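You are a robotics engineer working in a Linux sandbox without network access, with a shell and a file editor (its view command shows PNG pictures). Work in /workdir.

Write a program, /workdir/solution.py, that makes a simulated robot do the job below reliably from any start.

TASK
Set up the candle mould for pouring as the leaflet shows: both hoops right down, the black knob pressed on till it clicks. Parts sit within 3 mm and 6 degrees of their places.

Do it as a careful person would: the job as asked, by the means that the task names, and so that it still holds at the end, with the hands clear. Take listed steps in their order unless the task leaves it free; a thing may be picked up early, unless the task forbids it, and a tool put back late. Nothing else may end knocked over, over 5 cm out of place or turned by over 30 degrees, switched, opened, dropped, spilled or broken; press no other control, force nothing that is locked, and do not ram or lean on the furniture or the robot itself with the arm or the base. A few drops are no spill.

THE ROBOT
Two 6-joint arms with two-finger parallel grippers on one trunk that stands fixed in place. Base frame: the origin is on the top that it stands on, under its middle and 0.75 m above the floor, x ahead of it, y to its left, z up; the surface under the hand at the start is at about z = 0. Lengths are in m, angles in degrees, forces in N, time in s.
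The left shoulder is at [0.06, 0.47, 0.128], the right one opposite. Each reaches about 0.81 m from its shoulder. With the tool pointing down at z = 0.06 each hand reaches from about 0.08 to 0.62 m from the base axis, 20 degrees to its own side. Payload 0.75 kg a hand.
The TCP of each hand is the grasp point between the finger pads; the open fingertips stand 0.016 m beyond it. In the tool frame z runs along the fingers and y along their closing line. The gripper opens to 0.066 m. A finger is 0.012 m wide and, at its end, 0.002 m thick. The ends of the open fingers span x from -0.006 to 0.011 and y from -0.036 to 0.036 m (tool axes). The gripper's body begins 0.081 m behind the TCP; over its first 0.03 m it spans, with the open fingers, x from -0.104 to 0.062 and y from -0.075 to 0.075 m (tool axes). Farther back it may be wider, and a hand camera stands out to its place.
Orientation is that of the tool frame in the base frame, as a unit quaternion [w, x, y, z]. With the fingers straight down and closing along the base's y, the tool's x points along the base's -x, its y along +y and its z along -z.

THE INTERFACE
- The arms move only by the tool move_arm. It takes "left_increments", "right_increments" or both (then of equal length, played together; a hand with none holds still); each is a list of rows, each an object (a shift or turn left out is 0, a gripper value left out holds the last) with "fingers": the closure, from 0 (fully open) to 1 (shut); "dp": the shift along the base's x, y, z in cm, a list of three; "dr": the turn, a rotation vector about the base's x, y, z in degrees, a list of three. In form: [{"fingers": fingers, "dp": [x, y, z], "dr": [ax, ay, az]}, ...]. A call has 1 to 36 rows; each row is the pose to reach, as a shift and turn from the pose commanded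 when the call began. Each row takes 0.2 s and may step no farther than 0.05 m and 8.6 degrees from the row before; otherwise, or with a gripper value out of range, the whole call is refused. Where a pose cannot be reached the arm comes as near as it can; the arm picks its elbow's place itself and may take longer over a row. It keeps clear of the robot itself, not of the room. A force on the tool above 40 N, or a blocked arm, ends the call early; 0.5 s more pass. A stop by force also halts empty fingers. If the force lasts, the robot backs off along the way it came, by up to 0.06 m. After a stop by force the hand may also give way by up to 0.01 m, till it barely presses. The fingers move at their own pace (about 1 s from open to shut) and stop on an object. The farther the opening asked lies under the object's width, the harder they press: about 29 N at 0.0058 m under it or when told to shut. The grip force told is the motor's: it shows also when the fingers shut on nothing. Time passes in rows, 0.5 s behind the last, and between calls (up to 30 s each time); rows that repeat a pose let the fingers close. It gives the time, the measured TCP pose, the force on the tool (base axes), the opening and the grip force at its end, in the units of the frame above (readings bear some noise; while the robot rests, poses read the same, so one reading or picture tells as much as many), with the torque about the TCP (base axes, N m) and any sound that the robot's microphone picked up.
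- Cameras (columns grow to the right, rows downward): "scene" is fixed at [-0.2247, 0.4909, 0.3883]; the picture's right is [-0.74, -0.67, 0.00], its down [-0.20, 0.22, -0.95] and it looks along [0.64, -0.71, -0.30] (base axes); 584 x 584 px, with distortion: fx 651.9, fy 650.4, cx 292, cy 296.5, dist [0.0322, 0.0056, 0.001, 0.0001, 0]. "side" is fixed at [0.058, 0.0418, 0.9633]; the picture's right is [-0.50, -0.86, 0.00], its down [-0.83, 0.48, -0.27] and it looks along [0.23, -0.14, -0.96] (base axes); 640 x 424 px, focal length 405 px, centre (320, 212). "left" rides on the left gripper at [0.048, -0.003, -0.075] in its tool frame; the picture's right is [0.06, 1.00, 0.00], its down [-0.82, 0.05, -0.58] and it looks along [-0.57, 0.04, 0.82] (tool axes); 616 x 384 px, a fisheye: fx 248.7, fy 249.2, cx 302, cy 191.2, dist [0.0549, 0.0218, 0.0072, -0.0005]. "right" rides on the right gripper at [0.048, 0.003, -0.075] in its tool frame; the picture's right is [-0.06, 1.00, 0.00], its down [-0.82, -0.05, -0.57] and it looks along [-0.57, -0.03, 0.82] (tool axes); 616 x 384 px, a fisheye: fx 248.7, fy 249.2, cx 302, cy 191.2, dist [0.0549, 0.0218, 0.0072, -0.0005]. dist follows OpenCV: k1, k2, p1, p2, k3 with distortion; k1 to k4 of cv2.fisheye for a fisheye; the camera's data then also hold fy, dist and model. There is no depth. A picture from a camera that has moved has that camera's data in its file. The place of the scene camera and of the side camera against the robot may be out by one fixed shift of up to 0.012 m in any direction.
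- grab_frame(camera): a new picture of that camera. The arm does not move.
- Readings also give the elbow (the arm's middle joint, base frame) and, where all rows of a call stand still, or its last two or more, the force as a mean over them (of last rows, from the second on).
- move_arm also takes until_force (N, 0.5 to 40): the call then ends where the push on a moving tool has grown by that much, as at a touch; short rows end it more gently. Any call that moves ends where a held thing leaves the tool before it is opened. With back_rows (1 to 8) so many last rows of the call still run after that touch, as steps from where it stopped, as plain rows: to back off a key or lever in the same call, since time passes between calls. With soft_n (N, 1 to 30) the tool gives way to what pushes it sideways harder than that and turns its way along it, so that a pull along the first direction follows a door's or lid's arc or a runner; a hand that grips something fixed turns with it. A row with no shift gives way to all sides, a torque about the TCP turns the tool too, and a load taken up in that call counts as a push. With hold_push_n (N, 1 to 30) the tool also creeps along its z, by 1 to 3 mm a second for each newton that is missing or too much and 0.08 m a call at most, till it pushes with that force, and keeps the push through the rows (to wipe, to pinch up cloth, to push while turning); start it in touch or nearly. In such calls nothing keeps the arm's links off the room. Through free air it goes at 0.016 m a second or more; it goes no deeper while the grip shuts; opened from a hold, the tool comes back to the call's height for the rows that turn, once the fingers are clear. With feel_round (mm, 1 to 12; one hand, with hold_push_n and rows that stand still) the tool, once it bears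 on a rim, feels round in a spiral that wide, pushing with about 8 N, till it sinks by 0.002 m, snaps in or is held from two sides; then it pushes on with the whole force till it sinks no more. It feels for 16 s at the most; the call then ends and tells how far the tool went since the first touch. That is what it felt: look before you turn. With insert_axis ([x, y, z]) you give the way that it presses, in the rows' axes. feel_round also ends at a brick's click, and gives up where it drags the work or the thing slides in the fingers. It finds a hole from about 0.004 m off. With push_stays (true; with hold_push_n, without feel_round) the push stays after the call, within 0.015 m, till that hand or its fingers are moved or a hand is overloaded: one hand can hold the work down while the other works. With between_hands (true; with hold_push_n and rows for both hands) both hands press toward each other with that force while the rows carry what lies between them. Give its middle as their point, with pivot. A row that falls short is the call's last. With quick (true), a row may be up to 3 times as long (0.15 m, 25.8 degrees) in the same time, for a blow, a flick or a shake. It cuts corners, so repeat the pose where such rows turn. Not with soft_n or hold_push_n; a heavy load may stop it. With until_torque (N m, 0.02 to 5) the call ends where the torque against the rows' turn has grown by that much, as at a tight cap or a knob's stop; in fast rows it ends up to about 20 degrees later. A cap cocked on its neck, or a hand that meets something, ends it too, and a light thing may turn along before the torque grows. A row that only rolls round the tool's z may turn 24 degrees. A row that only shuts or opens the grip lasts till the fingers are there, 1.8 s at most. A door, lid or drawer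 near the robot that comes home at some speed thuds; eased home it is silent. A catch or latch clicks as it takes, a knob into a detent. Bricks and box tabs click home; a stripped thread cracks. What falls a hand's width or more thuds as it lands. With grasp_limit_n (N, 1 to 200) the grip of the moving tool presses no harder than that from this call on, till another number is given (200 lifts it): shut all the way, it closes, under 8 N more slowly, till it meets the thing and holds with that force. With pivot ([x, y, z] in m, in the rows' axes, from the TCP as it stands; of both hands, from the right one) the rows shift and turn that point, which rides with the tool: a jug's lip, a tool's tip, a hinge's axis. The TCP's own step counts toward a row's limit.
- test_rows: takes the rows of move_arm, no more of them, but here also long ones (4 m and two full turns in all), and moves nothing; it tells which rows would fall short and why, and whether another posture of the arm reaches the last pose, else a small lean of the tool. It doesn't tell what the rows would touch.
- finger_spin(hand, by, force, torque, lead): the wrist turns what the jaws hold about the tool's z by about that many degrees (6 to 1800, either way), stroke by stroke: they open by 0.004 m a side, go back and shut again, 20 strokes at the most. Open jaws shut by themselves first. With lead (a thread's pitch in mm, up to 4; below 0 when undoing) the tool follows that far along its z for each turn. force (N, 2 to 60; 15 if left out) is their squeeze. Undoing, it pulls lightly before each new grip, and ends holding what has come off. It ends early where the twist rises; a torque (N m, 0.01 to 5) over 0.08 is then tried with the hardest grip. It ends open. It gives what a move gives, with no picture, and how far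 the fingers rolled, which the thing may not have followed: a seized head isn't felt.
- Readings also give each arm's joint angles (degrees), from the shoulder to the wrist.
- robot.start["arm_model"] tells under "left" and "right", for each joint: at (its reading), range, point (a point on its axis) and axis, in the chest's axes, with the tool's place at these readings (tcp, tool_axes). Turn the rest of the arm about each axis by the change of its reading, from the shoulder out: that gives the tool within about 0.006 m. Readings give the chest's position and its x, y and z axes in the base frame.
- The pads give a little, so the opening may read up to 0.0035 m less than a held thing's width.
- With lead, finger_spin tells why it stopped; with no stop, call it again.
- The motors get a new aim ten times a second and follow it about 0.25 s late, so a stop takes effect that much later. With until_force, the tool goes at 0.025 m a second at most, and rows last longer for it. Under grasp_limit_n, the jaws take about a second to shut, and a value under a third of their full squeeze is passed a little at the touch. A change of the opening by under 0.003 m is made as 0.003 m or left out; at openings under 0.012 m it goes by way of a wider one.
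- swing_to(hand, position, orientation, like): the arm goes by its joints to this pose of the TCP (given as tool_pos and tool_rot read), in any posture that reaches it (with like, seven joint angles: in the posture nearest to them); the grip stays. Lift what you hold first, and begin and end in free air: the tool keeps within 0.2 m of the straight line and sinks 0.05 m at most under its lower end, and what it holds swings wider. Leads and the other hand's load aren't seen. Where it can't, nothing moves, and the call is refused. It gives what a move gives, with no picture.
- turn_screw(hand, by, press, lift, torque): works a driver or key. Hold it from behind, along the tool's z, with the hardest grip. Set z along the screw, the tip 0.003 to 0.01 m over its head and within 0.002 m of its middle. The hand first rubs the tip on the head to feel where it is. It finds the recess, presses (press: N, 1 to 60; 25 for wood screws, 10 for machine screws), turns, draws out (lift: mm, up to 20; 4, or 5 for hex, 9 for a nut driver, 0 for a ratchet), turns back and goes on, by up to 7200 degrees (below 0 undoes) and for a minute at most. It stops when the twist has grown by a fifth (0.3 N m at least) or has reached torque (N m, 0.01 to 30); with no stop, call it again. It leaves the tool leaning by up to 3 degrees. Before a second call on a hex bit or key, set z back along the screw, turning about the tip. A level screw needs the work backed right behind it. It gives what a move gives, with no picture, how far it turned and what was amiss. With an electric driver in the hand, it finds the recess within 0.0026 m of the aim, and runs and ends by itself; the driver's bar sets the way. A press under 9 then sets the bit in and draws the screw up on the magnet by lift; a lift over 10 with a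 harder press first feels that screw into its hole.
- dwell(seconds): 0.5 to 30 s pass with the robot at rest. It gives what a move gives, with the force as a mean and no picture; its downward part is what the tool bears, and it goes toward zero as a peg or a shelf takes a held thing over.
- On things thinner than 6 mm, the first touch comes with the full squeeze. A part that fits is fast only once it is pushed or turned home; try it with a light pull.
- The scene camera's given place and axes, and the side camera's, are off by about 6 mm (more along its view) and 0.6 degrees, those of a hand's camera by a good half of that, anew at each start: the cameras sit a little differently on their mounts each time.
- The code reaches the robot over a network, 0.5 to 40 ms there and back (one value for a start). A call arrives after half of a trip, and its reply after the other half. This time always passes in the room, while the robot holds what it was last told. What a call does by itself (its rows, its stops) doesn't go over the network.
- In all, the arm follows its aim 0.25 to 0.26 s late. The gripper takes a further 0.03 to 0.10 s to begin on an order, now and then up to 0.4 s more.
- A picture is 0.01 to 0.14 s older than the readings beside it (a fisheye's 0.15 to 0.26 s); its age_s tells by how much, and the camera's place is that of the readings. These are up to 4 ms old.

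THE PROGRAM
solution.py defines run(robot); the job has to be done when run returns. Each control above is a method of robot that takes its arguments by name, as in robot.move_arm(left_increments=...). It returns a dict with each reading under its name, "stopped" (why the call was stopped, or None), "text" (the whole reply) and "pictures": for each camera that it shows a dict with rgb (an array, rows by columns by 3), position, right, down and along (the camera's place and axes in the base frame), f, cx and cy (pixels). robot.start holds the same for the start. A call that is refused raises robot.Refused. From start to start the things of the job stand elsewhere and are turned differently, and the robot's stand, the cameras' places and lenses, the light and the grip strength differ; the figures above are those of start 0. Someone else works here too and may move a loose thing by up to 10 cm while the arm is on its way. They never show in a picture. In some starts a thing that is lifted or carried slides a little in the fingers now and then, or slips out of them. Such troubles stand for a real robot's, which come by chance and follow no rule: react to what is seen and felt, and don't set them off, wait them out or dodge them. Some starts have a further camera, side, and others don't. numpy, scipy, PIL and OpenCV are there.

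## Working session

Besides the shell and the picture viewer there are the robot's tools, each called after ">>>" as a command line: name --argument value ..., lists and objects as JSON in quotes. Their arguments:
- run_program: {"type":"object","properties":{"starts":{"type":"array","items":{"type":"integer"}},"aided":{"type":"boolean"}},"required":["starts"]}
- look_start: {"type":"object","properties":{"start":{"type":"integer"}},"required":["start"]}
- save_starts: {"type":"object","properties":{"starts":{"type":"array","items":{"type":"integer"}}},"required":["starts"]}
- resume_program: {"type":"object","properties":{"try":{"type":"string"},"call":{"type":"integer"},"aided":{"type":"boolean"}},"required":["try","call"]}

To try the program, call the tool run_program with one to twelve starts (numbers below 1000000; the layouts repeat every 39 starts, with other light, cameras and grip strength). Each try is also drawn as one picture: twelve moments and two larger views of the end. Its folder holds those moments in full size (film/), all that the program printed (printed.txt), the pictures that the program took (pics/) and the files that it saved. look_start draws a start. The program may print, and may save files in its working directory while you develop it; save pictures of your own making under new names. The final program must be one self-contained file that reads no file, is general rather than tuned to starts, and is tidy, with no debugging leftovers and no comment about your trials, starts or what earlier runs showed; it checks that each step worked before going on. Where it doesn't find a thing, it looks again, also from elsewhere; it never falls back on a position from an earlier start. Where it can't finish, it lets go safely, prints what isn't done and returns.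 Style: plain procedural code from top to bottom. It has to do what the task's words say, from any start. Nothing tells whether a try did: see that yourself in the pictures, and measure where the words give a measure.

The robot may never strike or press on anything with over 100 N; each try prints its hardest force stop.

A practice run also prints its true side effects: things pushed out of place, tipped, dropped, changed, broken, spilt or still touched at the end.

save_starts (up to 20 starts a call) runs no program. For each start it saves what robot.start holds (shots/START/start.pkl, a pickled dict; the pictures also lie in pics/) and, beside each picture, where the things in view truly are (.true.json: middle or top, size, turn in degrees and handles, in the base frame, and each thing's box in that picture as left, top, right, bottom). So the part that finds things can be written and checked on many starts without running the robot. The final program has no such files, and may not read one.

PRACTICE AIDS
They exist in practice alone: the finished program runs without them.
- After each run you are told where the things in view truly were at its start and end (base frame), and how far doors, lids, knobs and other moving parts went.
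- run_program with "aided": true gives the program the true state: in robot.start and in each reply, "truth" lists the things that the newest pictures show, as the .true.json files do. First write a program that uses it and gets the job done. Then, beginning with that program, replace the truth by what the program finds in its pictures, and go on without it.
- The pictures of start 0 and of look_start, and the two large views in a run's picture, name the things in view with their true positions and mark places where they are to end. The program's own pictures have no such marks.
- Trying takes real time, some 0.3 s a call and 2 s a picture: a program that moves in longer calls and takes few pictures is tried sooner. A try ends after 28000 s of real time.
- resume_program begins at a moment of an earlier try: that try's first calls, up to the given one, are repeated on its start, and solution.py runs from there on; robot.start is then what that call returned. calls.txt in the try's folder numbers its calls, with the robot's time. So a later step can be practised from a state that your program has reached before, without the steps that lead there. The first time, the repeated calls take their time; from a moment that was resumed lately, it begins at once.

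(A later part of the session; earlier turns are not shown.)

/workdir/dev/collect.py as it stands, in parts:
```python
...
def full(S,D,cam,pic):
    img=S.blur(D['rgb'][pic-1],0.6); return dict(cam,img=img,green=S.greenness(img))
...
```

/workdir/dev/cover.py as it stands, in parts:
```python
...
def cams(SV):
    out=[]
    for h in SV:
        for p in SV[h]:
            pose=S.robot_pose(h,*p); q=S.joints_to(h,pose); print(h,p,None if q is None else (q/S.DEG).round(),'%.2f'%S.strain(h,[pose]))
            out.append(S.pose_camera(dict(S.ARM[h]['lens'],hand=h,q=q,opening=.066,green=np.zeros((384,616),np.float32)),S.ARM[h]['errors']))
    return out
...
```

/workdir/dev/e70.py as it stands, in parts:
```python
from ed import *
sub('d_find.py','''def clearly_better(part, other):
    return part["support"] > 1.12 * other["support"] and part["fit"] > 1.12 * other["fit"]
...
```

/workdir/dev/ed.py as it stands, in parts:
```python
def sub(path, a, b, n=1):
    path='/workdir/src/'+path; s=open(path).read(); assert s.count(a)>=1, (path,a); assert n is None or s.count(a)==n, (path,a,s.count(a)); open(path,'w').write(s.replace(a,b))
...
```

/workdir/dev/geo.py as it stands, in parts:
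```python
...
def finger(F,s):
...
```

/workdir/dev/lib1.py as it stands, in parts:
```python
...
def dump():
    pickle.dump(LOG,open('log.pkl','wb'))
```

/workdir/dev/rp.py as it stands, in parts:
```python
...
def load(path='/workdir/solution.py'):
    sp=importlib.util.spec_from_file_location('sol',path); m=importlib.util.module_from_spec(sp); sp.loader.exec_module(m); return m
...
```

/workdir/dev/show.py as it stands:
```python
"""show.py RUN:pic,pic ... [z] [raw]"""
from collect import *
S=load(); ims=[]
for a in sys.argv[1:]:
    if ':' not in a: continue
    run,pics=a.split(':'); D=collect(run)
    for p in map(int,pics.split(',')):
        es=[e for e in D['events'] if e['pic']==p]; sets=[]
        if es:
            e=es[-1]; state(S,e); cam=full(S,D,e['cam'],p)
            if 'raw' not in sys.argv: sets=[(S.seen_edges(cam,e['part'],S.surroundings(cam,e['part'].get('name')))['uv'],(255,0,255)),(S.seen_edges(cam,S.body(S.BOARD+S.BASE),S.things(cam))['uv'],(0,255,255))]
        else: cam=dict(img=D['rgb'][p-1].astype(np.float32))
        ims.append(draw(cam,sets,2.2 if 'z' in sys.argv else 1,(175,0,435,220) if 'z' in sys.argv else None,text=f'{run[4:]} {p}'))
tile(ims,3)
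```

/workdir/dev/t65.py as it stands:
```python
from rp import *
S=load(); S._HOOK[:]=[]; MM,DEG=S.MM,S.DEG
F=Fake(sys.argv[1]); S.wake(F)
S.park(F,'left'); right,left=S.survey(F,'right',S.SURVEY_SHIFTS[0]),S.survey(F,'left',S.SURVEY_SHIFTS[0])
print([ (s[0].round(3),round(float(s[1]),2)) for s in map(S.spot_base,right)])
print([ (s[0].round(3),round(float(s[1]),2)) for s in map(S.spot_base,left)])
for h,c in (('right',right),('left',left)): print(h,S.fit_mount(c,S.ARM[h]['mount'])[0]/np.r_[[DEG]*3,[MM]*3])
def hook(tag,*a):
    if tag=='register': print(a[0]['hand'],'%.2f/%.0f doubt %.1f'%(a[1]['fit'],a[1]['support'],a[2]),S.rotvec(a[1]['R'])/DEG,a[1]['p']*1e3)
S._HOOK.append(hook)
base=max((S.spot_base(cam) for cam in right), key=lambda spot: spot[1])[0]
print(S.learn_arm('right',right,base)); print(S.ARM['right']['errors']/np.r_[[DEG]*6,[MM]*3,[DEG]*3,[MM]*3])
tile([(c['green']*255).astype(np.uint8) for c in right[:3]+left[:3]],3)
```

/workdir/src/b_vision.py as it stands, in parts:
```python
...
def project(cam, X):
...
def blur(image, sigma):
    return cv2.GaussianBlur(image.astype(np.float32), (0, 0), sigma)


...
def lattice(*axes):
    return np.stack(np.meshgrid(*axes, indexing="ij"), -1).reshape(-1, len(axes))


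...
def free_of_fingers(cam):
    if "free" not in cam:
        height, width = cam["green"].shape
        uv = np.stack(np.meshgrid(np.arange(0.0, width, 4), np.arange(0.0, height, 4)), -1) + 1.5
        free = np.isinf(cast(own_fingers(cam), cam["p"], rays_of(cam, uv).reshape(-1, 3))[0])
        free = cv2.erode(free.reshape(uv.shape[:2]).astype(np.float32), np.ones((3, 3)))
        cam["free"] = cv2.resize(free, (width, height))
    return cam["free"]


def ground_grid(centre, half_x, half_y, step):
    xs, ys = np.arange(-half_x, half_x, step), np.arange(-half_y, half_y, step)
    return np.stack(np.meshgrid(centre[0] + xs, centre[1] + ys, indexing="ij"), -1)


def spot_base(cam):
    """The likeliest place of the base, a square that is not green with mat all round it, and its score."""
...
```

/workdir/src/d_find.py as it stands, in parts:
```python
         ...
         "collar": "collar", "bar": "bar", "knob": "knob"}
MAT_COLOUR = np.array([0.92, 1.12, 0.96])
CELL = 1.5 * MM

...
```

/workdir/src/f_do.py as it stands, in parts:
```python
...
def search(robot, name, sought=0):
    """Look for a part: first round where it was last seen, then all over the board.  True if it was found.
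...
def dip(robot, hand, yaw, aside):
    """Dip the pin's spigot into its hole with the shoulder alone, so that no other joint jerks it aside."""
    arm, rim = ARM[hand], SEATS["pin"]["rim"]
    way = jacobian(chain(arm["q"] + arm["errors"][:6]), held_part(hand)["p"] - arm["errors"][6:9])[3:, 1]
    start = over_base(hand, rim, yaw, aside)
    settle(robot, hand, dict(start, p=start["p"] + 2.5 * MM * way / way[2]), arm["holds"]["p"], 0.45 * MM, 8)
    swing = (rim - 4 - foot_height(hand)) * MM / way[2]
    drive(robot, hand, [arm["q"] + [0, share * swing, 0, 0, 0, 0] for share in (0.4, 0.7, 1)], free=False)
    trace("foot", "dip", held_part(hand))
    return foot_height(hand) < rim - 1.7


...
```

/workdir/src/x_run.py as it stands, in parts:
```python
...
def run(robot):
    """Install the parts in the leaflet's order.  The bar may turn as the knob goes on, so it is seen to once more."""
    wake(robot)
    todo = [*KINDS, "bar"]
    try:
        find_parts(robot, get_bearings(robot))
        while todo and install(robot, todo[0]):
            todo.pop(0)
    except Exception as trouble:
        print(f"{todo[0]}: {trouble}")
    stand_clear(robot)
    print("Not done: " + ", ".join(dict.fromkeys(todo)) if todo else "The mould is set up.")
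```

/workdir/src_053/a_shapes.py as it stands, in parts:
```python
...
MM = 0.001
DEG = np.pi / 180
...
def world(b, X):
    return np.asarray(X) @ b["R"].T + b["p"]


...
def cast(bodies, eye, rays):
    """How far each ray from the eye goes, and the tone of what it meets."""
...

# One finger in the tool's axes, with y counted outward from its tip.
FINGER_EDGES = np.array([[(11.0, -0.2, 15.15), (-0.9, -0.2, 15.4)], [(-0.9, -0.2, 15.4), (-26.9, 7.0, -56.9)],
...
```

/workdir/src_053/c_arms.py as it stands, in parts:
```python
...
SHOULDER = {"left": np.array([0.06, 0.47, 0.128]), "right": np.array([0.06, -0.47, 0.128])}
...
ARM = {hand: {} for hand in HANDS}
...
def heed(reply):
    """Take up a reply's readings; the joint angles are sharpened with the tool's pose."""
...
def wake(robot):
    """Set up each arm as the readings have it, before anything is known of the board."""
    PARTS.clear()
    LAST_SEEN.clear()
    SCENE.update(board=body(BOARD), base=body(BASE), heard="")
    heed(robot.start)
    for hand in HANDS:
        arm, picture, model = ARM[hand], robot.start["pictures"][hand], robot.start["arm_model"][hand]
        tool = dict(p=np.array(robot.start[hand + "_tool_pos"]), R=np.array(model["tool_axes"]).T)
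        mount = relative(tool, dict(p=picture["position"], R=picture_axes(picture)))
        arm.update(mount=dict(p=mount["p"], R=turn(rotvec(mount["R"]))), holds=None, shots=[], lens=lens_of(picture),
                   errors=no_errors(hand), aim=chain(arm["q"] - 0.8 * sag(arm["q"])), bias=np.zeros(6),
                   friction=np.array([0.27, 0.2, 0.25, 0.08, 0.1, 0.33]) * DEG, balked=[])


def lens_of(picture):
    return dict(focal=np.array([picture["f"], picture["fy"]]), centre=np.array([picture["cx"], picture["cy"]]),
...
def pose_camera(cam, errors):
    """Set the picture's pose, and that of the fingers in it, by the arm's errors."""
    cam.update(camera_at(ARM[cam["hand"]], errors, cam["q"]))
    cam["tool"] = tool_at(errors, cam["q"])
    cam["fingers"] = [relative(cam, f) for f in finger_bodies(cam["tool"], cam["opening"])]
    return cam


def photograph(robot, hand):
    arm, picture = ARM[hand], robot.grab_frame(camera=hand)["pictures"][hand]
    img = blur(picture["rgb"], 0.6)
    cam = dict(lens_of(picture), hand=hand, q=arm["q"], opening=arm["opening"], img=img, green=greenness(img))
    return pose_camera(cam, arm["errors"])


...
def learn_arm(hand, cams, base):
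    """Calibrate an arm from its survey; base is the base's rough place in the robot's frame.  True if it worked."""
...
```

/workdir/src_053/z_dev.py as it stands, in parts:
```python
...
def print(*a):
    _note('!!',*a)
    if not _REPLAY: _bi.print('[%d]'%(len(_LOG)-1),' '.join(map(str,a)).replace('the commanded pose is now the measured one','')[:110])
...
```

View /workdir/pics/m.png

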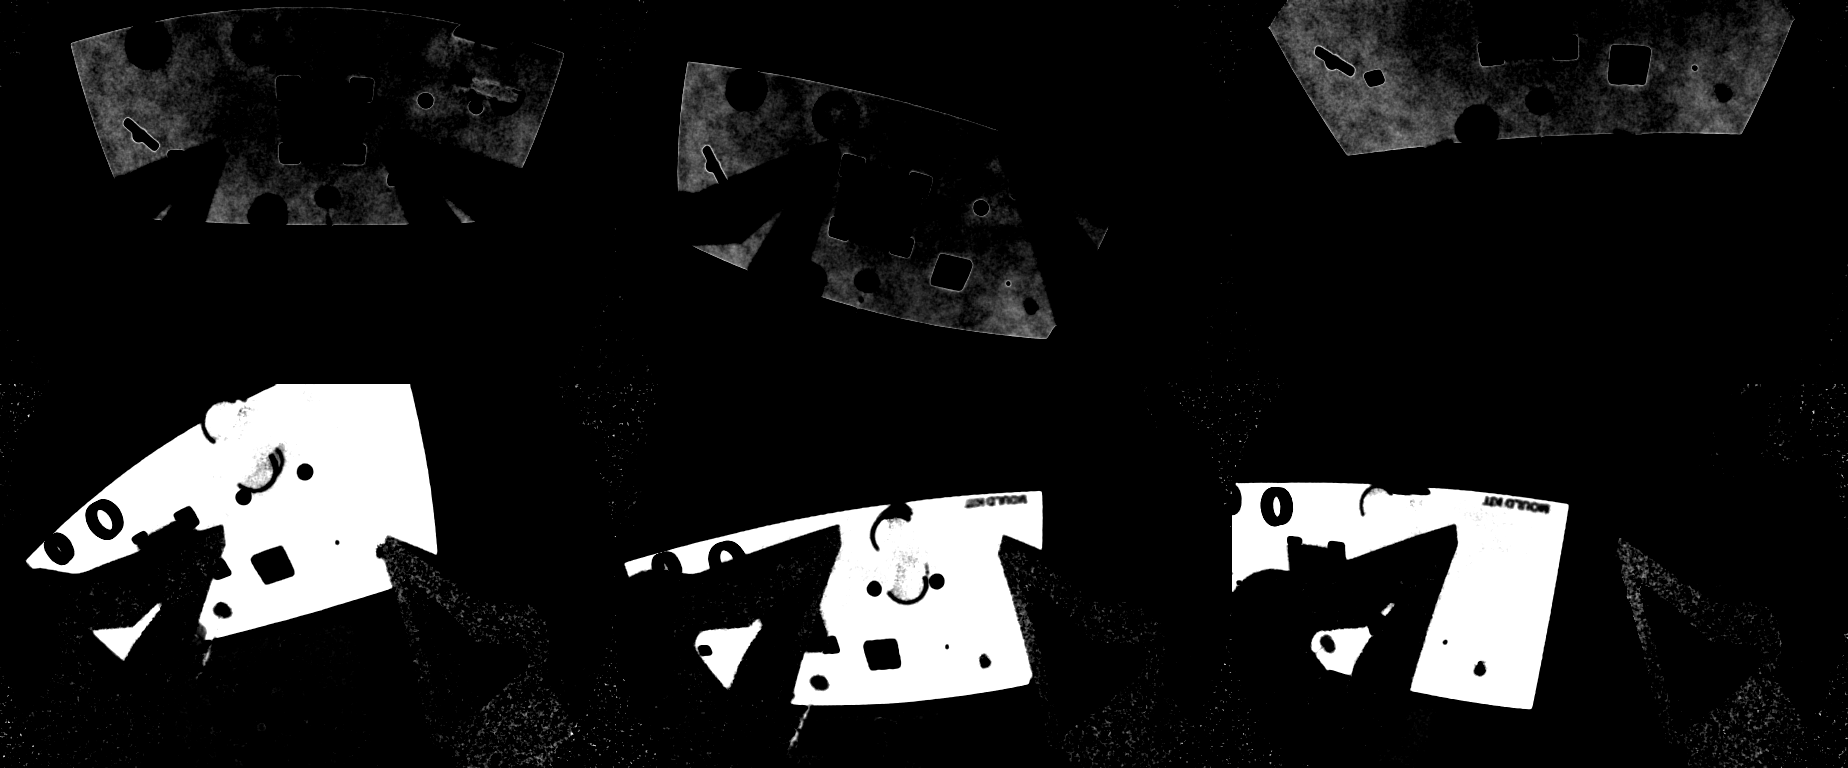

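```bash
cd /workdir/dev; cat > t66.py <<'EOF'
"""colour casts: finger and mat colours per start and camera"""
from rp import *
import glob
from multiprocessing import Pool
S=load(); S._HOOK[:]=[]; MM,DEG=S.MM,S.DEG
def one(f):
    try: L=pickle.load(open(f,'rb'))
    except Exception: return []
    st=L[0][2]
    if 'arm_model' not in st or any(n=='grab_frame' for n,k,r in L[:1]): return []
    class R: start=st
    S.wake(R); out=[]
    for h in S.HANDS:
        arm=S.ARM[h]; pics=[r['pictures'][h]['rgb'] for n,k,r in L if n=='grab_frame' and h in r['pictures']][:5]
        if len(pics)<5 or st[h+'_opening']<.06: continue
        cam=S.pose_camera(dict(arm['lens'],hand=h,q=arm['q'],opening=.066,green=np.zeros((384,616))),arm['errors'])
        uv=S.project(cam,S.world(cam['tool'],S.lattice([10,15,20],[-1,1],[-20,-30,-40])*[1,48,1]*MM))
        m=cv2.erode(np.uint8(S.free_of_fingers(cam)<.01),np.ones((21,21)))>0
        fs=[];ms=[]
        for p in [st['pictures'][h]['rgb']]+pics:
            im=S.blur(p,1.5); g=im.mean(2); k=m&(g>12)&(g<np.percentile(g[m&(g>12)],70))
            fc=im[k].mean(0); w=im/fc*fc.mean(); r,gg,b=w.transpose(2,0,1); ex=np.minimum(gg-r,1.5*(gg-b))/(gg+15)
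            fs.append(fc); mm=(ex>.07)&~m&(g>30); ms.append(np.median(im[mm],0) if mm.sum()>3000 else np.full(3,np.nan))
        out.append((f.split('/')[-2],h,np.array(fs),np.array(ms)))
    return out
if __name__=='__main__':
    fs={}
    for f in sorted(glob.glob('/workdir/runs/*/log.pkl')):
        if int(f.split('/')[-2][:3])>=12: fs[f.split('/')[-2][4:]]=f
    with Pool(2) as p: R=sum(p.map(one,list(fs.values())),[])
    pickle.dump(R,open('/tmp/cast.pkl','wb')); print(len(R))
EOF
export OMP_NUM_THREADS=1 OPENBLAS_NUM_THREADS=1; time timeout 570 python3 t66.py; python3 - <<'EOF'
import pickle,numpy as np
np.set_printoptions(precision=3,suppress=True,linewidth=200)
R=pickle.load(open('/tmp/cast.pkl','rb'))
F=np.array([r[2] for r in R]); M=np.array([r[3] for r in R])
c=lambda a: a[...,[0,2]]/a[...,1:2]
pc=[0,1,5,50,95,99,100]
print('finger level',np.percentile(F[:,0,1],pc)); print('finger r/g b/g\n',np.percentile(c(F[:,0]),pc,axis=0).T)
print('within-start sd of finger',c(F).std(1).mean(0),'mat',np.nanmean(np.nanstd(c(M),1),0))
m=np.nanmedian(c(M),1); print('mat\n',np.nanpercentile(m,pc,axis=0).T)
print('mat/finger(start pic)\n',np.nanpercentile(m/c(F[:,0]),pc,axis=0).T)
print('mat/finger(survey)\n',np.nanpercentile(m/c(F[:,1:]).mean(1),pc,axis=0).T)
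ex=np.minimum(1-m[:,0],1.5*(1-m[:,1]))
for i in np.argsort(ex)[:12]: print(R[i][0],R[i][1],ex[i].round(3),m[i],c(F[i,0]))
for i in np.argsort(-ex)[:5]: print(R[i][0],R[i][1],ex[i].round(3),m[i],c(F[i,0]))
EOF
```

```text
multiprocessing.pool.RemoteTraceback: 
"""
Traceback (most recent call last):
  File "/workdir/dev/t66.py", line 12, in one
    S.wake(R); out=[]
    ~~~~~~^^^
  File "/workdir/solution.py", line 630, in wake
    arm, picture, model = ARM[hand], robot.start["pictures"][hand], robot.start["arm_model"][hand]
                                     ~~~~~~~~~~~~~~~~~~~~~~~^^^^^^
KeyError: 'left'
"""

The above exception was the direct cause of the following exception:

Traceback (most recent call last):
  File "/workdir/dev/t66.py", line 30, in <module>
    with Pool(2) as p: R=sum(p.map(one,list(fs.values())),[])
                             ~~~~~^^^^^^^^^^^^^^^^^^^^^^^
KeyError: 'left'

real	0m19.285s
user	0m19.118s
sys	0m4.448s
Traceback (most recent call last):
  File "<stdin>", line 3, in <module>
FileNotFoundError: [Errno 2] No such file or directory: '/tmp/cast.pkl'
```

```bash
cd /workdir/dev; sed -i "s/if 'arm_model' not in st or/if 'arm_model' not in st or 'left' not in st.get('pictures',{}) or 'right' not in st['pictures'] or/" t66.py; cat > t67.py <<'EOF'
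import pickle,numpy as np
np.set_printoptions(precision=3,suppress=True,linewidth=200)
R=pickle.load(open('/tmp/cast.pkl','rb'))
F=np.array([r[2] for r in R]); M=np.array([r[3] for r in R])
c=lambda a: a[...,[0,2]]/a[...,1:2]
pc=[0,1,5,50,95,99,100]
print('finger level',np.percentile(F[:,0,1],pc)); print('finger r/g b/g\n',np.percentile(c(F[:,0]),pc,axis=0).T)
print('within-start sd of finger',c(F).std(1).mean(0),'mat',np.nanmean(np.nanstd(c(M),1),0))
m=np.nanmedian(c(M),1); print('mat\n',np.nanpercentile(m,pc,axis=0).T)
print('mat/finger(start pic)\n',np.nanpercentile(m/c(F[:,0]),pc,axis=0).T)
print('mat/finger(survey)\n',np.nanpercentile(m/c(F[:,1:]).mean(1),pc,axis=0).T)
ex=np.minimum(1-m[:,0],1.5*(1-m[:,1]))
for i in np.argsort(ex)[:12]: print(R[i][0],R[i][1],ex[i].round(3),m[i],c(F[i,0]))
for i in np.argsort(-ex)[:5]: print(R[i][0],R[i][1],ex[i].round(3),m[i],c(F[i,0]))
EOF
export OMP_NUM_THREADS=1 OPENBLAS_NUM_THREADS=1; time timeout 570 python3 t66.py 2>&1 | tail -5; python3 t67.py
```

```text
340
finger level [22.97  29.349 31.225 37.739 46.624 51.522 69.343]
finger r/g b/g
 [[0.918 0.958 0.992 1.045 1.113 1.155 1.169]
 [0.877 0.898 0.915 0.965 1.006 1.03  1.126]]
within-start sd of finger [0.007 0.005] mat [0.004 0.003]
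mat
 [[0.747 0.758 0.785 0.819 0.857 0.875 0.906]
 [0.804 0.812 0.824 0.856 0.889 0.904 0.964]]
mat/finger(start pic)
 [[0.745 0.749 0.754 0.786 0.803 0.809 0.814]
 [0.856 0.866 0.874 0.889 0.906 0.912 0.919]]
mat/finger(survey)
 [[0.765 0.768 0.772 0.786 0.803 0.807 0.812]
 [0.872 0.877 0.882 0.894 0.907 0.912 0.922]]
057_start657 right 0.054 [0.823 0.964] [1.035 1.126]
022_start87 right 0.094 [0.906 0.816] [1.153 0.905]
056_start632 right 0.109 [0.747 0.928] [0.918 1.05 ]
057_start660 left 0.109 [0.891 0.824] [1.169 0.909]
056_start650 left 0.114 [0.886 0.824] [1.169 0.908]
030_start194 left 0.124 [0.876 0.833] [1.156 0.926]
019_start52 left 0.125 [0.875 0.81 ] [1.16  0.881]
030_start193 right 0.127 [0.873 0.812] [1.119 0.896]
029_start184 right 0.128 [0.872 0.844] [1.104 0.94 ]
025_start149 left 0.129 [0.871 0.814] [1.117 0.897]
056_start651 right 0.13 [0.87 0.83] [1.113 0.941]
033_start206 right 0.131 [0.793 0.913] [0.98  1.028]
019_start53 right 0.211 [0.789 0.847] [1.005 0.974]
030_start195 left 0.21 [0.79  0.847] [1.015 0.953]
019_start53 left 0.208 [0.787 0.861] [1.041 0.985]
022_start90 left 0.207 [0.79  0.862] [1.036 0.968]
034_start214 right 0.207 [0.793 0.852] [0.996 0.978]
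real	0m16.617s
user	0m23.771s
sys	0m3.911s
```

```bash
cd /workdir/dev; python3 - <<'EOF'
from ed import *
sub('b_vision.py','''        height, width = cam["green"].shape
''','''        width, height = cam["size"]
''')
sub('b_vision.py','''def ground_grid(''','''def white_balance(cam, rgb):
    """The gains that give the grey fingers their usual colour, and so take out the camera's cast."""
    fingers = cv2.erode(np.uint8(free_of_fingers(cam) < 0.01), np.ones((21, 21))) > 0
    colour = np.median(blur(rgb, 1.5)[fingers], axis=0)
    return FINGER_COLOUR * colour[1] / colour


def ground_grid(''')
sub('a_shapes.py','''# One finger in the tool's axes''','''FINGER_COLOUR, MAT_COLOUR = np.array([1.045, 1, 0.965]), np.array([0.92, 1.12, 0.96])

# One finger in the tool's axes''')
sub('d_find.py','''MAT_COLOUR = np.array([0.92, 1.12, 0.96])
''','')
sub('c_arms.py','''0.1, 0.33]) * DEG, balked=[])
''','''0.1, 0.33]) * DEG, balked=[])
        cam = pose_camera(dict(arm["lens"], hand=hand, q=arm["q"], opening=arm["opening"]), arm["errors"])
        arm["gains"] = white_balance(cam, picture["rgb"])
''')
sub('c_arms.py','''    img = blur(picture["rgb"], 0.6)
''','''    img = blur(picture["rgb"] * arm["gains"], 0.6)
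''')
EOF
cd ..; ./build.sh; cd dev; cat > t68.py <<'EOF'
"""bearings on all logged surveys"""
from rp import *
import glob,io,contextlib
from multiprocessing import Pool
S=load(); S._HOOK[:]=[]; MM,DEG=S.MM,S.DEG
def one(run):
    L=pickle.load(open(f'/workdir/runs/{run}/log.pkl','rb')); st=L[0][2]
    if 'arm_model' not in st or 'left' not in st.get('pictures',{}) or 'right' not in st['pictures']: return None
    class R: start=st
    S.wake(R); cams={h:[] for h in S.HANDS}
    for n,k,r in L[1:]:
        if n=='grab_frame':
            h=k['camera']
            if h not in cams or (h=='right' and cams['left']) or (h=='left' and len(cams['left'])==5): break
            class G: grab_frame=staticmethod(lambda camera: r)
            cams[h].append(S.photograph(G,h))
        elif 'left_tool_pos' in r: S.heed(r)
    if len(cams['left'])<4 or len(cams['right'])<4: return None
    mats=[np.median(np.vstack([c['img'][c['green']>.9] for c in cams[h]]),0) for h in S.HANDS]
    base=max((S.spot_base(cam) for cam in cams['right']), key=lambda spot: spot[1])[0]
    S.learn_arm('right',cams['right'],base); S.learn_arm('left',cams['left'],(S.SHOULDER['right']-S.ARM['right']['errors'][6:9])[:2])
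    return run,[len(S.ARM[h]['shots'])-len(cams[h]) for h in S.HANDS],[m[[0,2]]/m[1] for m in mats]
if __name__=='__main__':
    fs={}
    for f in sorted(glob.glob('/workdir/runs/*/log.pkl')):
        if int(f.split('/')[-2][:3])>=18: fs[f.split('/')[-2][4:]]=f.split('/')[-2]
    with Pool(2) as p: R=[r for r in p.map(one,list(fs.values())) if r]
    print(len(R),[r[:2] for r in R if min(r[1])<0]); print(np.percentile(np.vstack([r[2] for r in R]),[0,1,50,99,100],axis=0).T.round(3).tolist())
EOF
export OMP_NUM_THREADS=1 OPENBLAS_NUM_THREADS=1; python3 t65.py 057_start657 | tail -8;  time timeout 570 python3 t68.py 2>&1 | tail -5; grep -n "pin\|foot\|settle" ../runs/057_start659/notes.txt | head -64 | cut -c1-150
```

```text
right 0.67/604 doubt 17.9 [ 0.06 -1.56 -3.97] [4.97 1.28 0.54]
right 0.73/617 doubt 1.2 [0.02 0.27 0.01] [-3.94 -0.57 -0.86]
right 0.69/406 doubt 0.8 [-0.11  0.15 -0.06] [-1.38 -0.77  0.19]
right 0.76/623 doubt 0.9 [ 0.18 -0.09  0.08] [ 0.38  0.75 -0.5 ]
right 0.70/421 doubt 0.7 [-0.02 -0.02  0.05] [0.1  0.01 0.1 ]
right 0.73/302 doubt 0.7 [ 0.22 -0.   -0.11] [0.27 1.1  0.98]
True
[   0.07   -0.39    0.39    0.19    0.84   -4.05 -299.73 -304.98  128.07    0.09    0.09    0.22   -3.97   -0.04   -1.27]
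156 []
[[0.775, 0.778, 0.818, 0.842, 0.849], [0.833, 0.839, 0.859, 0.884, 0.887]]
2:== pin (call 25, pic 11)
3:  take pin 1.10 right tilt 30 open 34 pinch (0.0 0.0 82.1) (120.3 99.2 9.1)
4:  fit pic12 pin 0.58/148 (119.9 99.0 8.9) moved (-0.4 -0.2 -0.2) (0.0 0.1 0.0)
5:  fit pic13 pin 0.57/259 (119.8 98.5 9.2) moved (-0.1 -0.5 0.3) (-0.2 0.1 0.0)
6:  settle 2 (0.6 -0.5 1.0)
8:== pin (call 34, pic 13)
9:  held pic14 pin 0.65/184 at (-1.2 -1.2 59.5) change (-0.4 -0.2 -2.1) (0.1 0.8 -0.1)
10:  held pic15 pin 0.66/187 at (-1.4 -2.0 33.7) change (0.3 0.1 -0.7) (-0.1 0.6 0.1)
11:  settle 7 (-0.3 0.5 0.2)
12:  foot dip (0.2 -0.1 25.4) [-1.0, 0.1, 1.0]
13:  held pic16 pin 0.64/188 at (-2.1 -2.1 31.0) change (1.3 0.1 -0.7) (-0.0 0.9 0.0)
14:  settle 7 (0.9 -0.5 -0.3)
15:  foot dip (0.8 1.7 27.1) [-2.7, -1.7, 1.1]
16:  held pic17 pin 0.65/188 at (0.7 -3.5 31.7) change (1.0 -0.2 -0.5) (0.1 0.9 -0.1)
17:  settle 2 (0.3 0.1 -0.9)
18:  foot dip (-0.1 -0.0 25.9) [-1.4, -0.8, 1.9]
19:  held pic18 pin 0.65/190 at (-1.2 -2.1 30.7) change (0.9 0.3 -0.7) (-0.2 0.8 0.2)
20:  settle 7 (-0.1 0.5 -0.4)
21:  foot dip (1.3 1.6 27.4) [-3.1, -2.7, 2.2]
22:  held pic19 pin 0.64/185 at (-0.2 -1.4 29.8) change (1.0 -0.3 -0.3) (0.2 0.5 -0.2)
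23:  settle 7 (-0.5 1.1 -0.1)
24:  foot dip (2.1 -0.0 26.9) [2.3, 0.7, 2.9]
25:  held pic20 pin 0.61/178 at (-0.7 0.2 31.2) change (0.5 0.2 -0.4) (-0.1 0.5 0.1)
26:  settle 3 (-0.4 0.0 -0.4)
27:  foot dip (2.2 1.3 27.0) [-2.4, -0.1, 2.2]
28:  held pic21 pin 0.63/187 at (-0.5 -3.4 31.3) change (1.5 -0.4 -0.7) (0.2 1.4 -0.2)
29:  settle 4 (0.2 -0.2 0.0)
30:  foot dip (0.5 2.4 26.7) [-1.8, -3.1, 1.2]
31:  held pic22 pin 0.61/184 at (-1.7 -1.5 30.6) change (1.2 0.2 -1.0) (-0.1 1.1 0.1)
32:  settle 7 (-1.0 -0.5 -0.4)
33:  foot dip (0.8 0.9 26.2) [-3.3, -3.0, 1.0]
34:  held pic23 pin 0.62/192 at (-1.2 -1.1 30.8) change (1.0 0.3 -0.8) (-0.1 0.9 0.2)
35:  settle 6 (0.1 0.2 0.0)
36:  foot dip (2.6 1.1 26.7) [0.5, 0.1, 3.0]
37:  held pic24 pin 0.64/198 at (0.2 -1.6 30.7) change (0.8 -0.1 -0.8) (0.0 0.8 -0.1)
38:  settle 7 (0.2 0.1 -0.2)
39:  foot dip (-0.3 1.4 26.9) [0.3, -0.6, 2.7]
40:  held pic25 pin 0.63/193 at (-1.0 0.5 31.6) change (0.7 0.0 -0.6) (-0.0 0.6 0.0)
41:  settle 7 (0.2 -0.3 0.2)
42:  foot dip (1.4 0.5 26.9) [0.6, 0.0, 2.9]
43:  held pic26 pin 0.61/189 at (-1.9 -0.6 30.5) change (0.6 -0.1 -0.7) (0.0 0.7 -0.0)
44:  settle 5 (-0.1 0.1 -0.1)
45:  foot dip (1.0 2.3 27.0) [-2.0, -2.2, 1.7]
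46:  held pic27 pin 0.62/196 at (-3.8 0.0 30.7) change (0.8 0.0 -0.8) (-0.0 0.8 0.0)
47:  settle 7 (0.7 -2.1 -0.9)
48:  foot dip (-0.8 2.7 26.8) [-4.1, -3.7, 2.6]
49:  held pic28 pin 0.61/188 at (-1.5 -0.2 31.0) change (1.1 -0.0 -0.7) (0.0 0.8 -0.0)
50:  settle 5 (-0.1 -0.1 0.1)
51:  foot dip (2.0 0.1 26.9) [-2.2, -1.7, 3.3]
52:  held pic29 pin 0.63/199 at (-2.9 -1.7 32.4) change (1.3 -0.1 -1.4) (0.1 1.3 -0.1)
53:!! pin: it won't go down
54:== pin (call 167, pic 29)
55:  held pic30 pin 0.71/224 at (0.9 -0.2 59.4) change (-0.1 0.3 0.4) (-0.1 -0.1 0.2)
56:  held pic31 pin 0.69/216 at (2.4 -0.2 33.3) change (0.2 0.0 -0.4) (-0.0 0.3 -0.0)
57:  settle 2 (0.4 0.1 0.3)
58:  foot dip (0.9 -1.2 21.3) [3.0, 2.5, -0.8]
59:  foot 12.5 (1.0 0.5 16.8) [-1.0, -0.9, 0.7]
60:== pin (call 180, pic 31)
61:  judge pic33 pin 0.52/246 (-0.0 0.4 15.3) moved (0.3 0.1 0.3) (-0.1 0.2 0.0)
63:  take first half 0.51 right tilt 0 open 56 pinch (8.0 0.0 90.0) (-109.2 30.9 9.1)
66:  settle 0 (0.6 -0.1 -0.1)
71:  settle 4 (-0.2 0.2 -0.2)
72:  foot 30 (-1.1 1.1 30.0) [1.4, 2.1, -0.3]
73:  foot 22.5 (-0.8 0.9 25.1) [2.1, 3.1, 2.3]
real	1m49.844s
user	3m17.986s
sys	0m13.694s
```

```bash
cd /workdir/dev; cat > t69.py <<'EOF'
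import glob,re,numpy as np,collections
n=collections.Counter(); ok=collections.Counter(); rows=[]
for f in sorted(glob.glob('/workdir/runs/*/notes.txt')):
    run=f.split('/')[-2]
    if int(run[:3])<19: continue
    L=open(f).read().split('\n'); k=0; tilt=None; st=None
    for i,l in enumerate(L):
        m=re.search(r'take pin \S+ (\w+) tilt (\d+)',l)
        if m: hand,tilt=m[1],int(m[2])
        if l.startswith('=='): k=0
        if 'settle' in l: st=[float(x) for x in re.search(r'\((.*?)\)',l)[1].split()]; ns=int(l.split()[1])
        if 'foot dip' in l:
            p=[float(x) for x in re.search(r'\((.*?)\)',l)[1].split()]; hit='foot 12.5' in L[i+1]
            n[k]+=1; ok[k]+=hit; rows.append((run,k,tilt,hit,*p,*st,ns)); k+=1
print([(k,ok[k],n[k]) for k in sorted(n)])
for t in sorted(set(r[2] for r in rows if r[2] is not None)):
    a=[r for r in rows if r[2]==t]; h=np.array([r[4:6] for r in a if r[3]])
    print('tilt',t,'first',sum(r[3] for r in a if r[1]==0),sum(r[1]==0 for r in a),'later',sum(r[3] for r in a if r[1]>0),sum(r[1]>0 for r in a),'hit at',h.mean(0).round(2),h.std(0).round(2))
a=[r for r in rows if r[1]<=1]
for lo,hi in((0,.3),(.3,.45),(.45,.8),(.8,9)):
    b=[r for r in a if lo<=np.hypot(r[7],r[8])<hi]; print('settle miss',lo,hi,sum(r[3] for r in b),len(b))
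print([(r[0][4:],r[1],r[2]) for r in rows if r[3] and r[1]>3])
EOF
python3 t69.py
```

```text
[(0, 135, 163), (1, 15, 29), (2, 10, 16), (3, 5, 11), (4, 2, 8), (5, 1, 6), (6, 0, 5), (7, 3, 5), (8, 0, 2), (9, 0, 2), (10, 0, 2), (11, 0, 2), (12, 1, 2), (13, 0, 1)]
tilt 0 first 19 25 later 8 10 hit at [-0.51 -0.43] [1.44 1.96]
tilt 10 first 29 32 later 5 6 hit at [-0.66 -0.78] [0.57 0.69]
tilt 20 first 39 45 later 6 10 hit at [-0.76 -1.  ] [0.5  0.63]
tilt 30 first 14 25 later 15 58 hit at [-0.89 -0.86] [0.7  0.57]
tilt 40 first 18 18 later 1 1 hit at [-0.25 -0.49] [0.91 0.96]
tilt 60 first 3 3 later 0 0 hit at [ 0.3  -0.83] [0.24 0.38]
tilt 70 first 7 9 later 2 6 hit at [-0.2  -0.31] [0.56 0.77]
tilt 80 first 6 6 later 0 0 hit at [-0.57 -0.63] [0.58 0.3 ]
settle miss 0 0.3 41 53
settle miss 0.3 0.45 61 73
settle miss 0.45 0.8 25 30
settle miss 0.8 9 23 35
[('start156', 5, 10), ('start166', 7, 30), ('start208', 4, 30), ('start227', 4, 70), ('start645', 7, 30), ('start648', 12, 30), ('start650', 7, 30)]
```

```bash
cd /workdir/dev; export OMP_NUM_THREADS=1 OPENBLAS_NUM_THREADS=1; timeout 560 python3 show.py 057_start659:15,22,31 056_start648:15 056_start644:15 057_start662:15 z; grep -h "take pin" ../runs/056_start648/notes.txt ../runs/056_start644/notes.txt ../runs/057_start662/notes.txt
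```

```text
  take pin 1.92 right tilt 30 open 34 pinch (0.0 0.0 82.1) (67.7 203.4 9.0)
  take pin 0.03 right tilt 0 open 34 pinch (0.0 0.0 92.0) (123.6 -101.3 9.0)
  take pin 2.38 right tilt 40 open 34 pinch (0.0 0.0 72.5) (72.1 219.4 9.0)
```

View /workdir/pics/m.png

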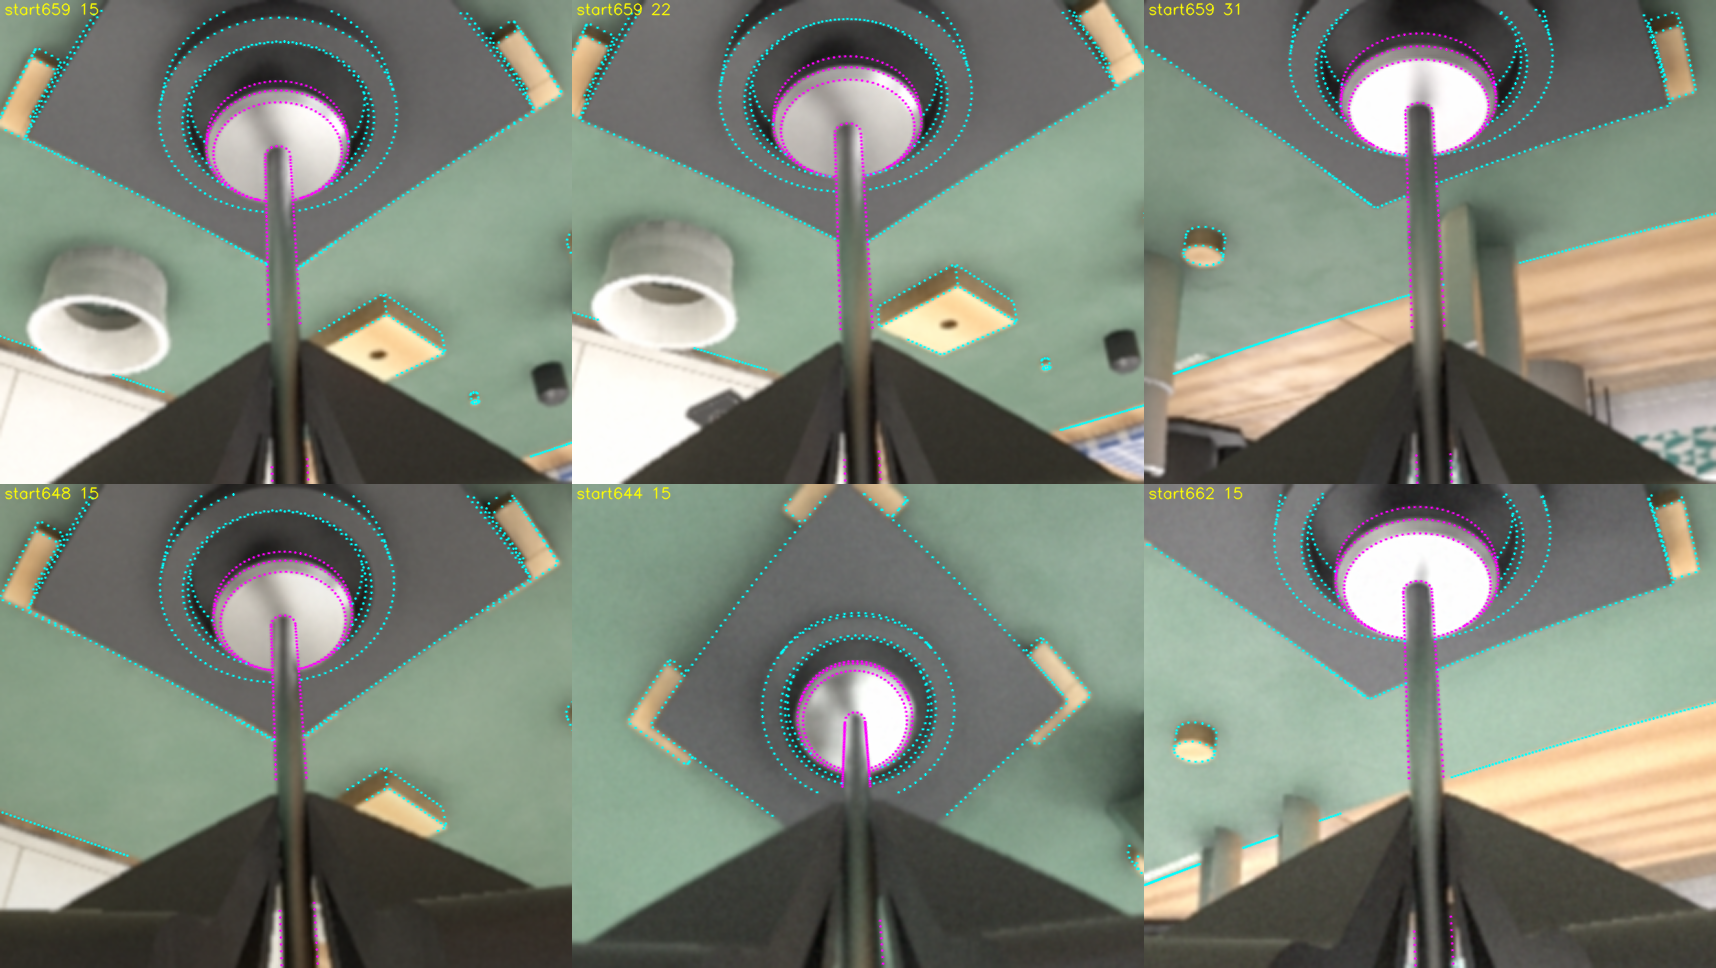

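```bash
cd /workdir/dev; cat >> t69.py <<'EOF'
seq=collections.defaultdict(list)
for r in rows: seq[r[0],r[2]].append(r)
for (run,t),a in sorted(seq.items(),key=lambda x:x[0][1] or 0):
    if len(a)>1 and not all(r[3] for r in a): print(run[4:],t,' '.join('HIT' if r[3] else '%.1f'%r[6] for r in a))
EOF
python3 t69.py | tail -32; grep -h -A1 "foot 12.5" ../runs/05[5-7]*/notes.txt | grep foot | awk '{print $5}' | tr -d ')' | tr '\n' ' '
```

```text
tilt 80 first 6 6 later 0 0 hit at [-0.57 -0.63] [0.58 0.3 ]
settle miss 0 0.3 41 53
settle miss 0.3 0.45 61 73
settle miss 0.45 0.8 25 30
settle miss 0.8 9 23 35
[('start156', 5, 10), ('start166', 7, 30), ('start208', 4, 30), ('start227', 4, 70), ('start645', 7, 30), ('start648', 12, 30), ('start650', 7, 30)]
start59 0 23.8 HIT
start160 0 39.7 HIT
start215 0 25.6 HIT
start218 0 26.5 27.0 HIT
start644 0 34.7 30.8 HIT HIT
start644 0 24.5 HIT
start156 10 31.4 HIT HIT HIT 24.4 HIT
start190 10 23.7 HIT
start157 20 28.9 HIT HIT HIT
start161 20 38.7 27.3 26.3 27.8 26.9 25.4 HIT
start157 20 25.7 HIT
start200 20 24.2 24.6 HIT
start60 30 26.7 HIT
start63 30 27.2 HIT
start91 30 HIT 27.5 HIT
start166 30 27.6 27.6 HIT
start166 30 29.1 HIT HIT 28.3 27.8 27.5 27.4 HIT
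start182 30 27.2 HIT
start208 30 28.3 28.0 HIT HIT HIT
start221 30 27.0 HIT
start645 30 25.6 26.1 25.7 26.7 26.3 26.7 26.6 HIT
start648 30 27.0 26.9 27.1 27.1 25.5 26.9 27.3 26.9 26.9 27.0 26.9 26.8 HIT
start650 30 26.0 23.8 24.2 26.0 26.1 26.1 26.2 HIT
start659 30 25.4 27.1 25.9 27.4 26.9 27.0 26.7 26.2 26.7 26.9 26.9 27.0 26.8 26.9 HIT
start227 70 24.0 24.0 24.2 24.2 HIT
start695 70 24.1 24.1 HIT
16.7 18.8 16.8 15.6 16.4 16.0 15.5 17.2 15.7 16.7 16.0 17.2 16.2 16.2 15.8 16.2 17.8 16.0 16.3 15.8 15.7 16.8 16.3 16.0 17.1 15.1 15.1 15.4 
```

```bash
cd /workdir/dev; python3 - <<'EOF'
from ed import *
sub('f_do.py','''p=start["p"] + 2.5 * MM * way / way[2])''','''p=start["p"] + 4.5 * MM * way / way[2])''')
EOF
cd ..; sed 's/todo = \[\*KINDS, "bar"\]/todo = ["pin"]/' src/x_run.py > src/y_pin.py; ./build.sh y_pin; grep -n 'todo = ' solution.py
```

```text
2024:    todo = ["pin"]
```

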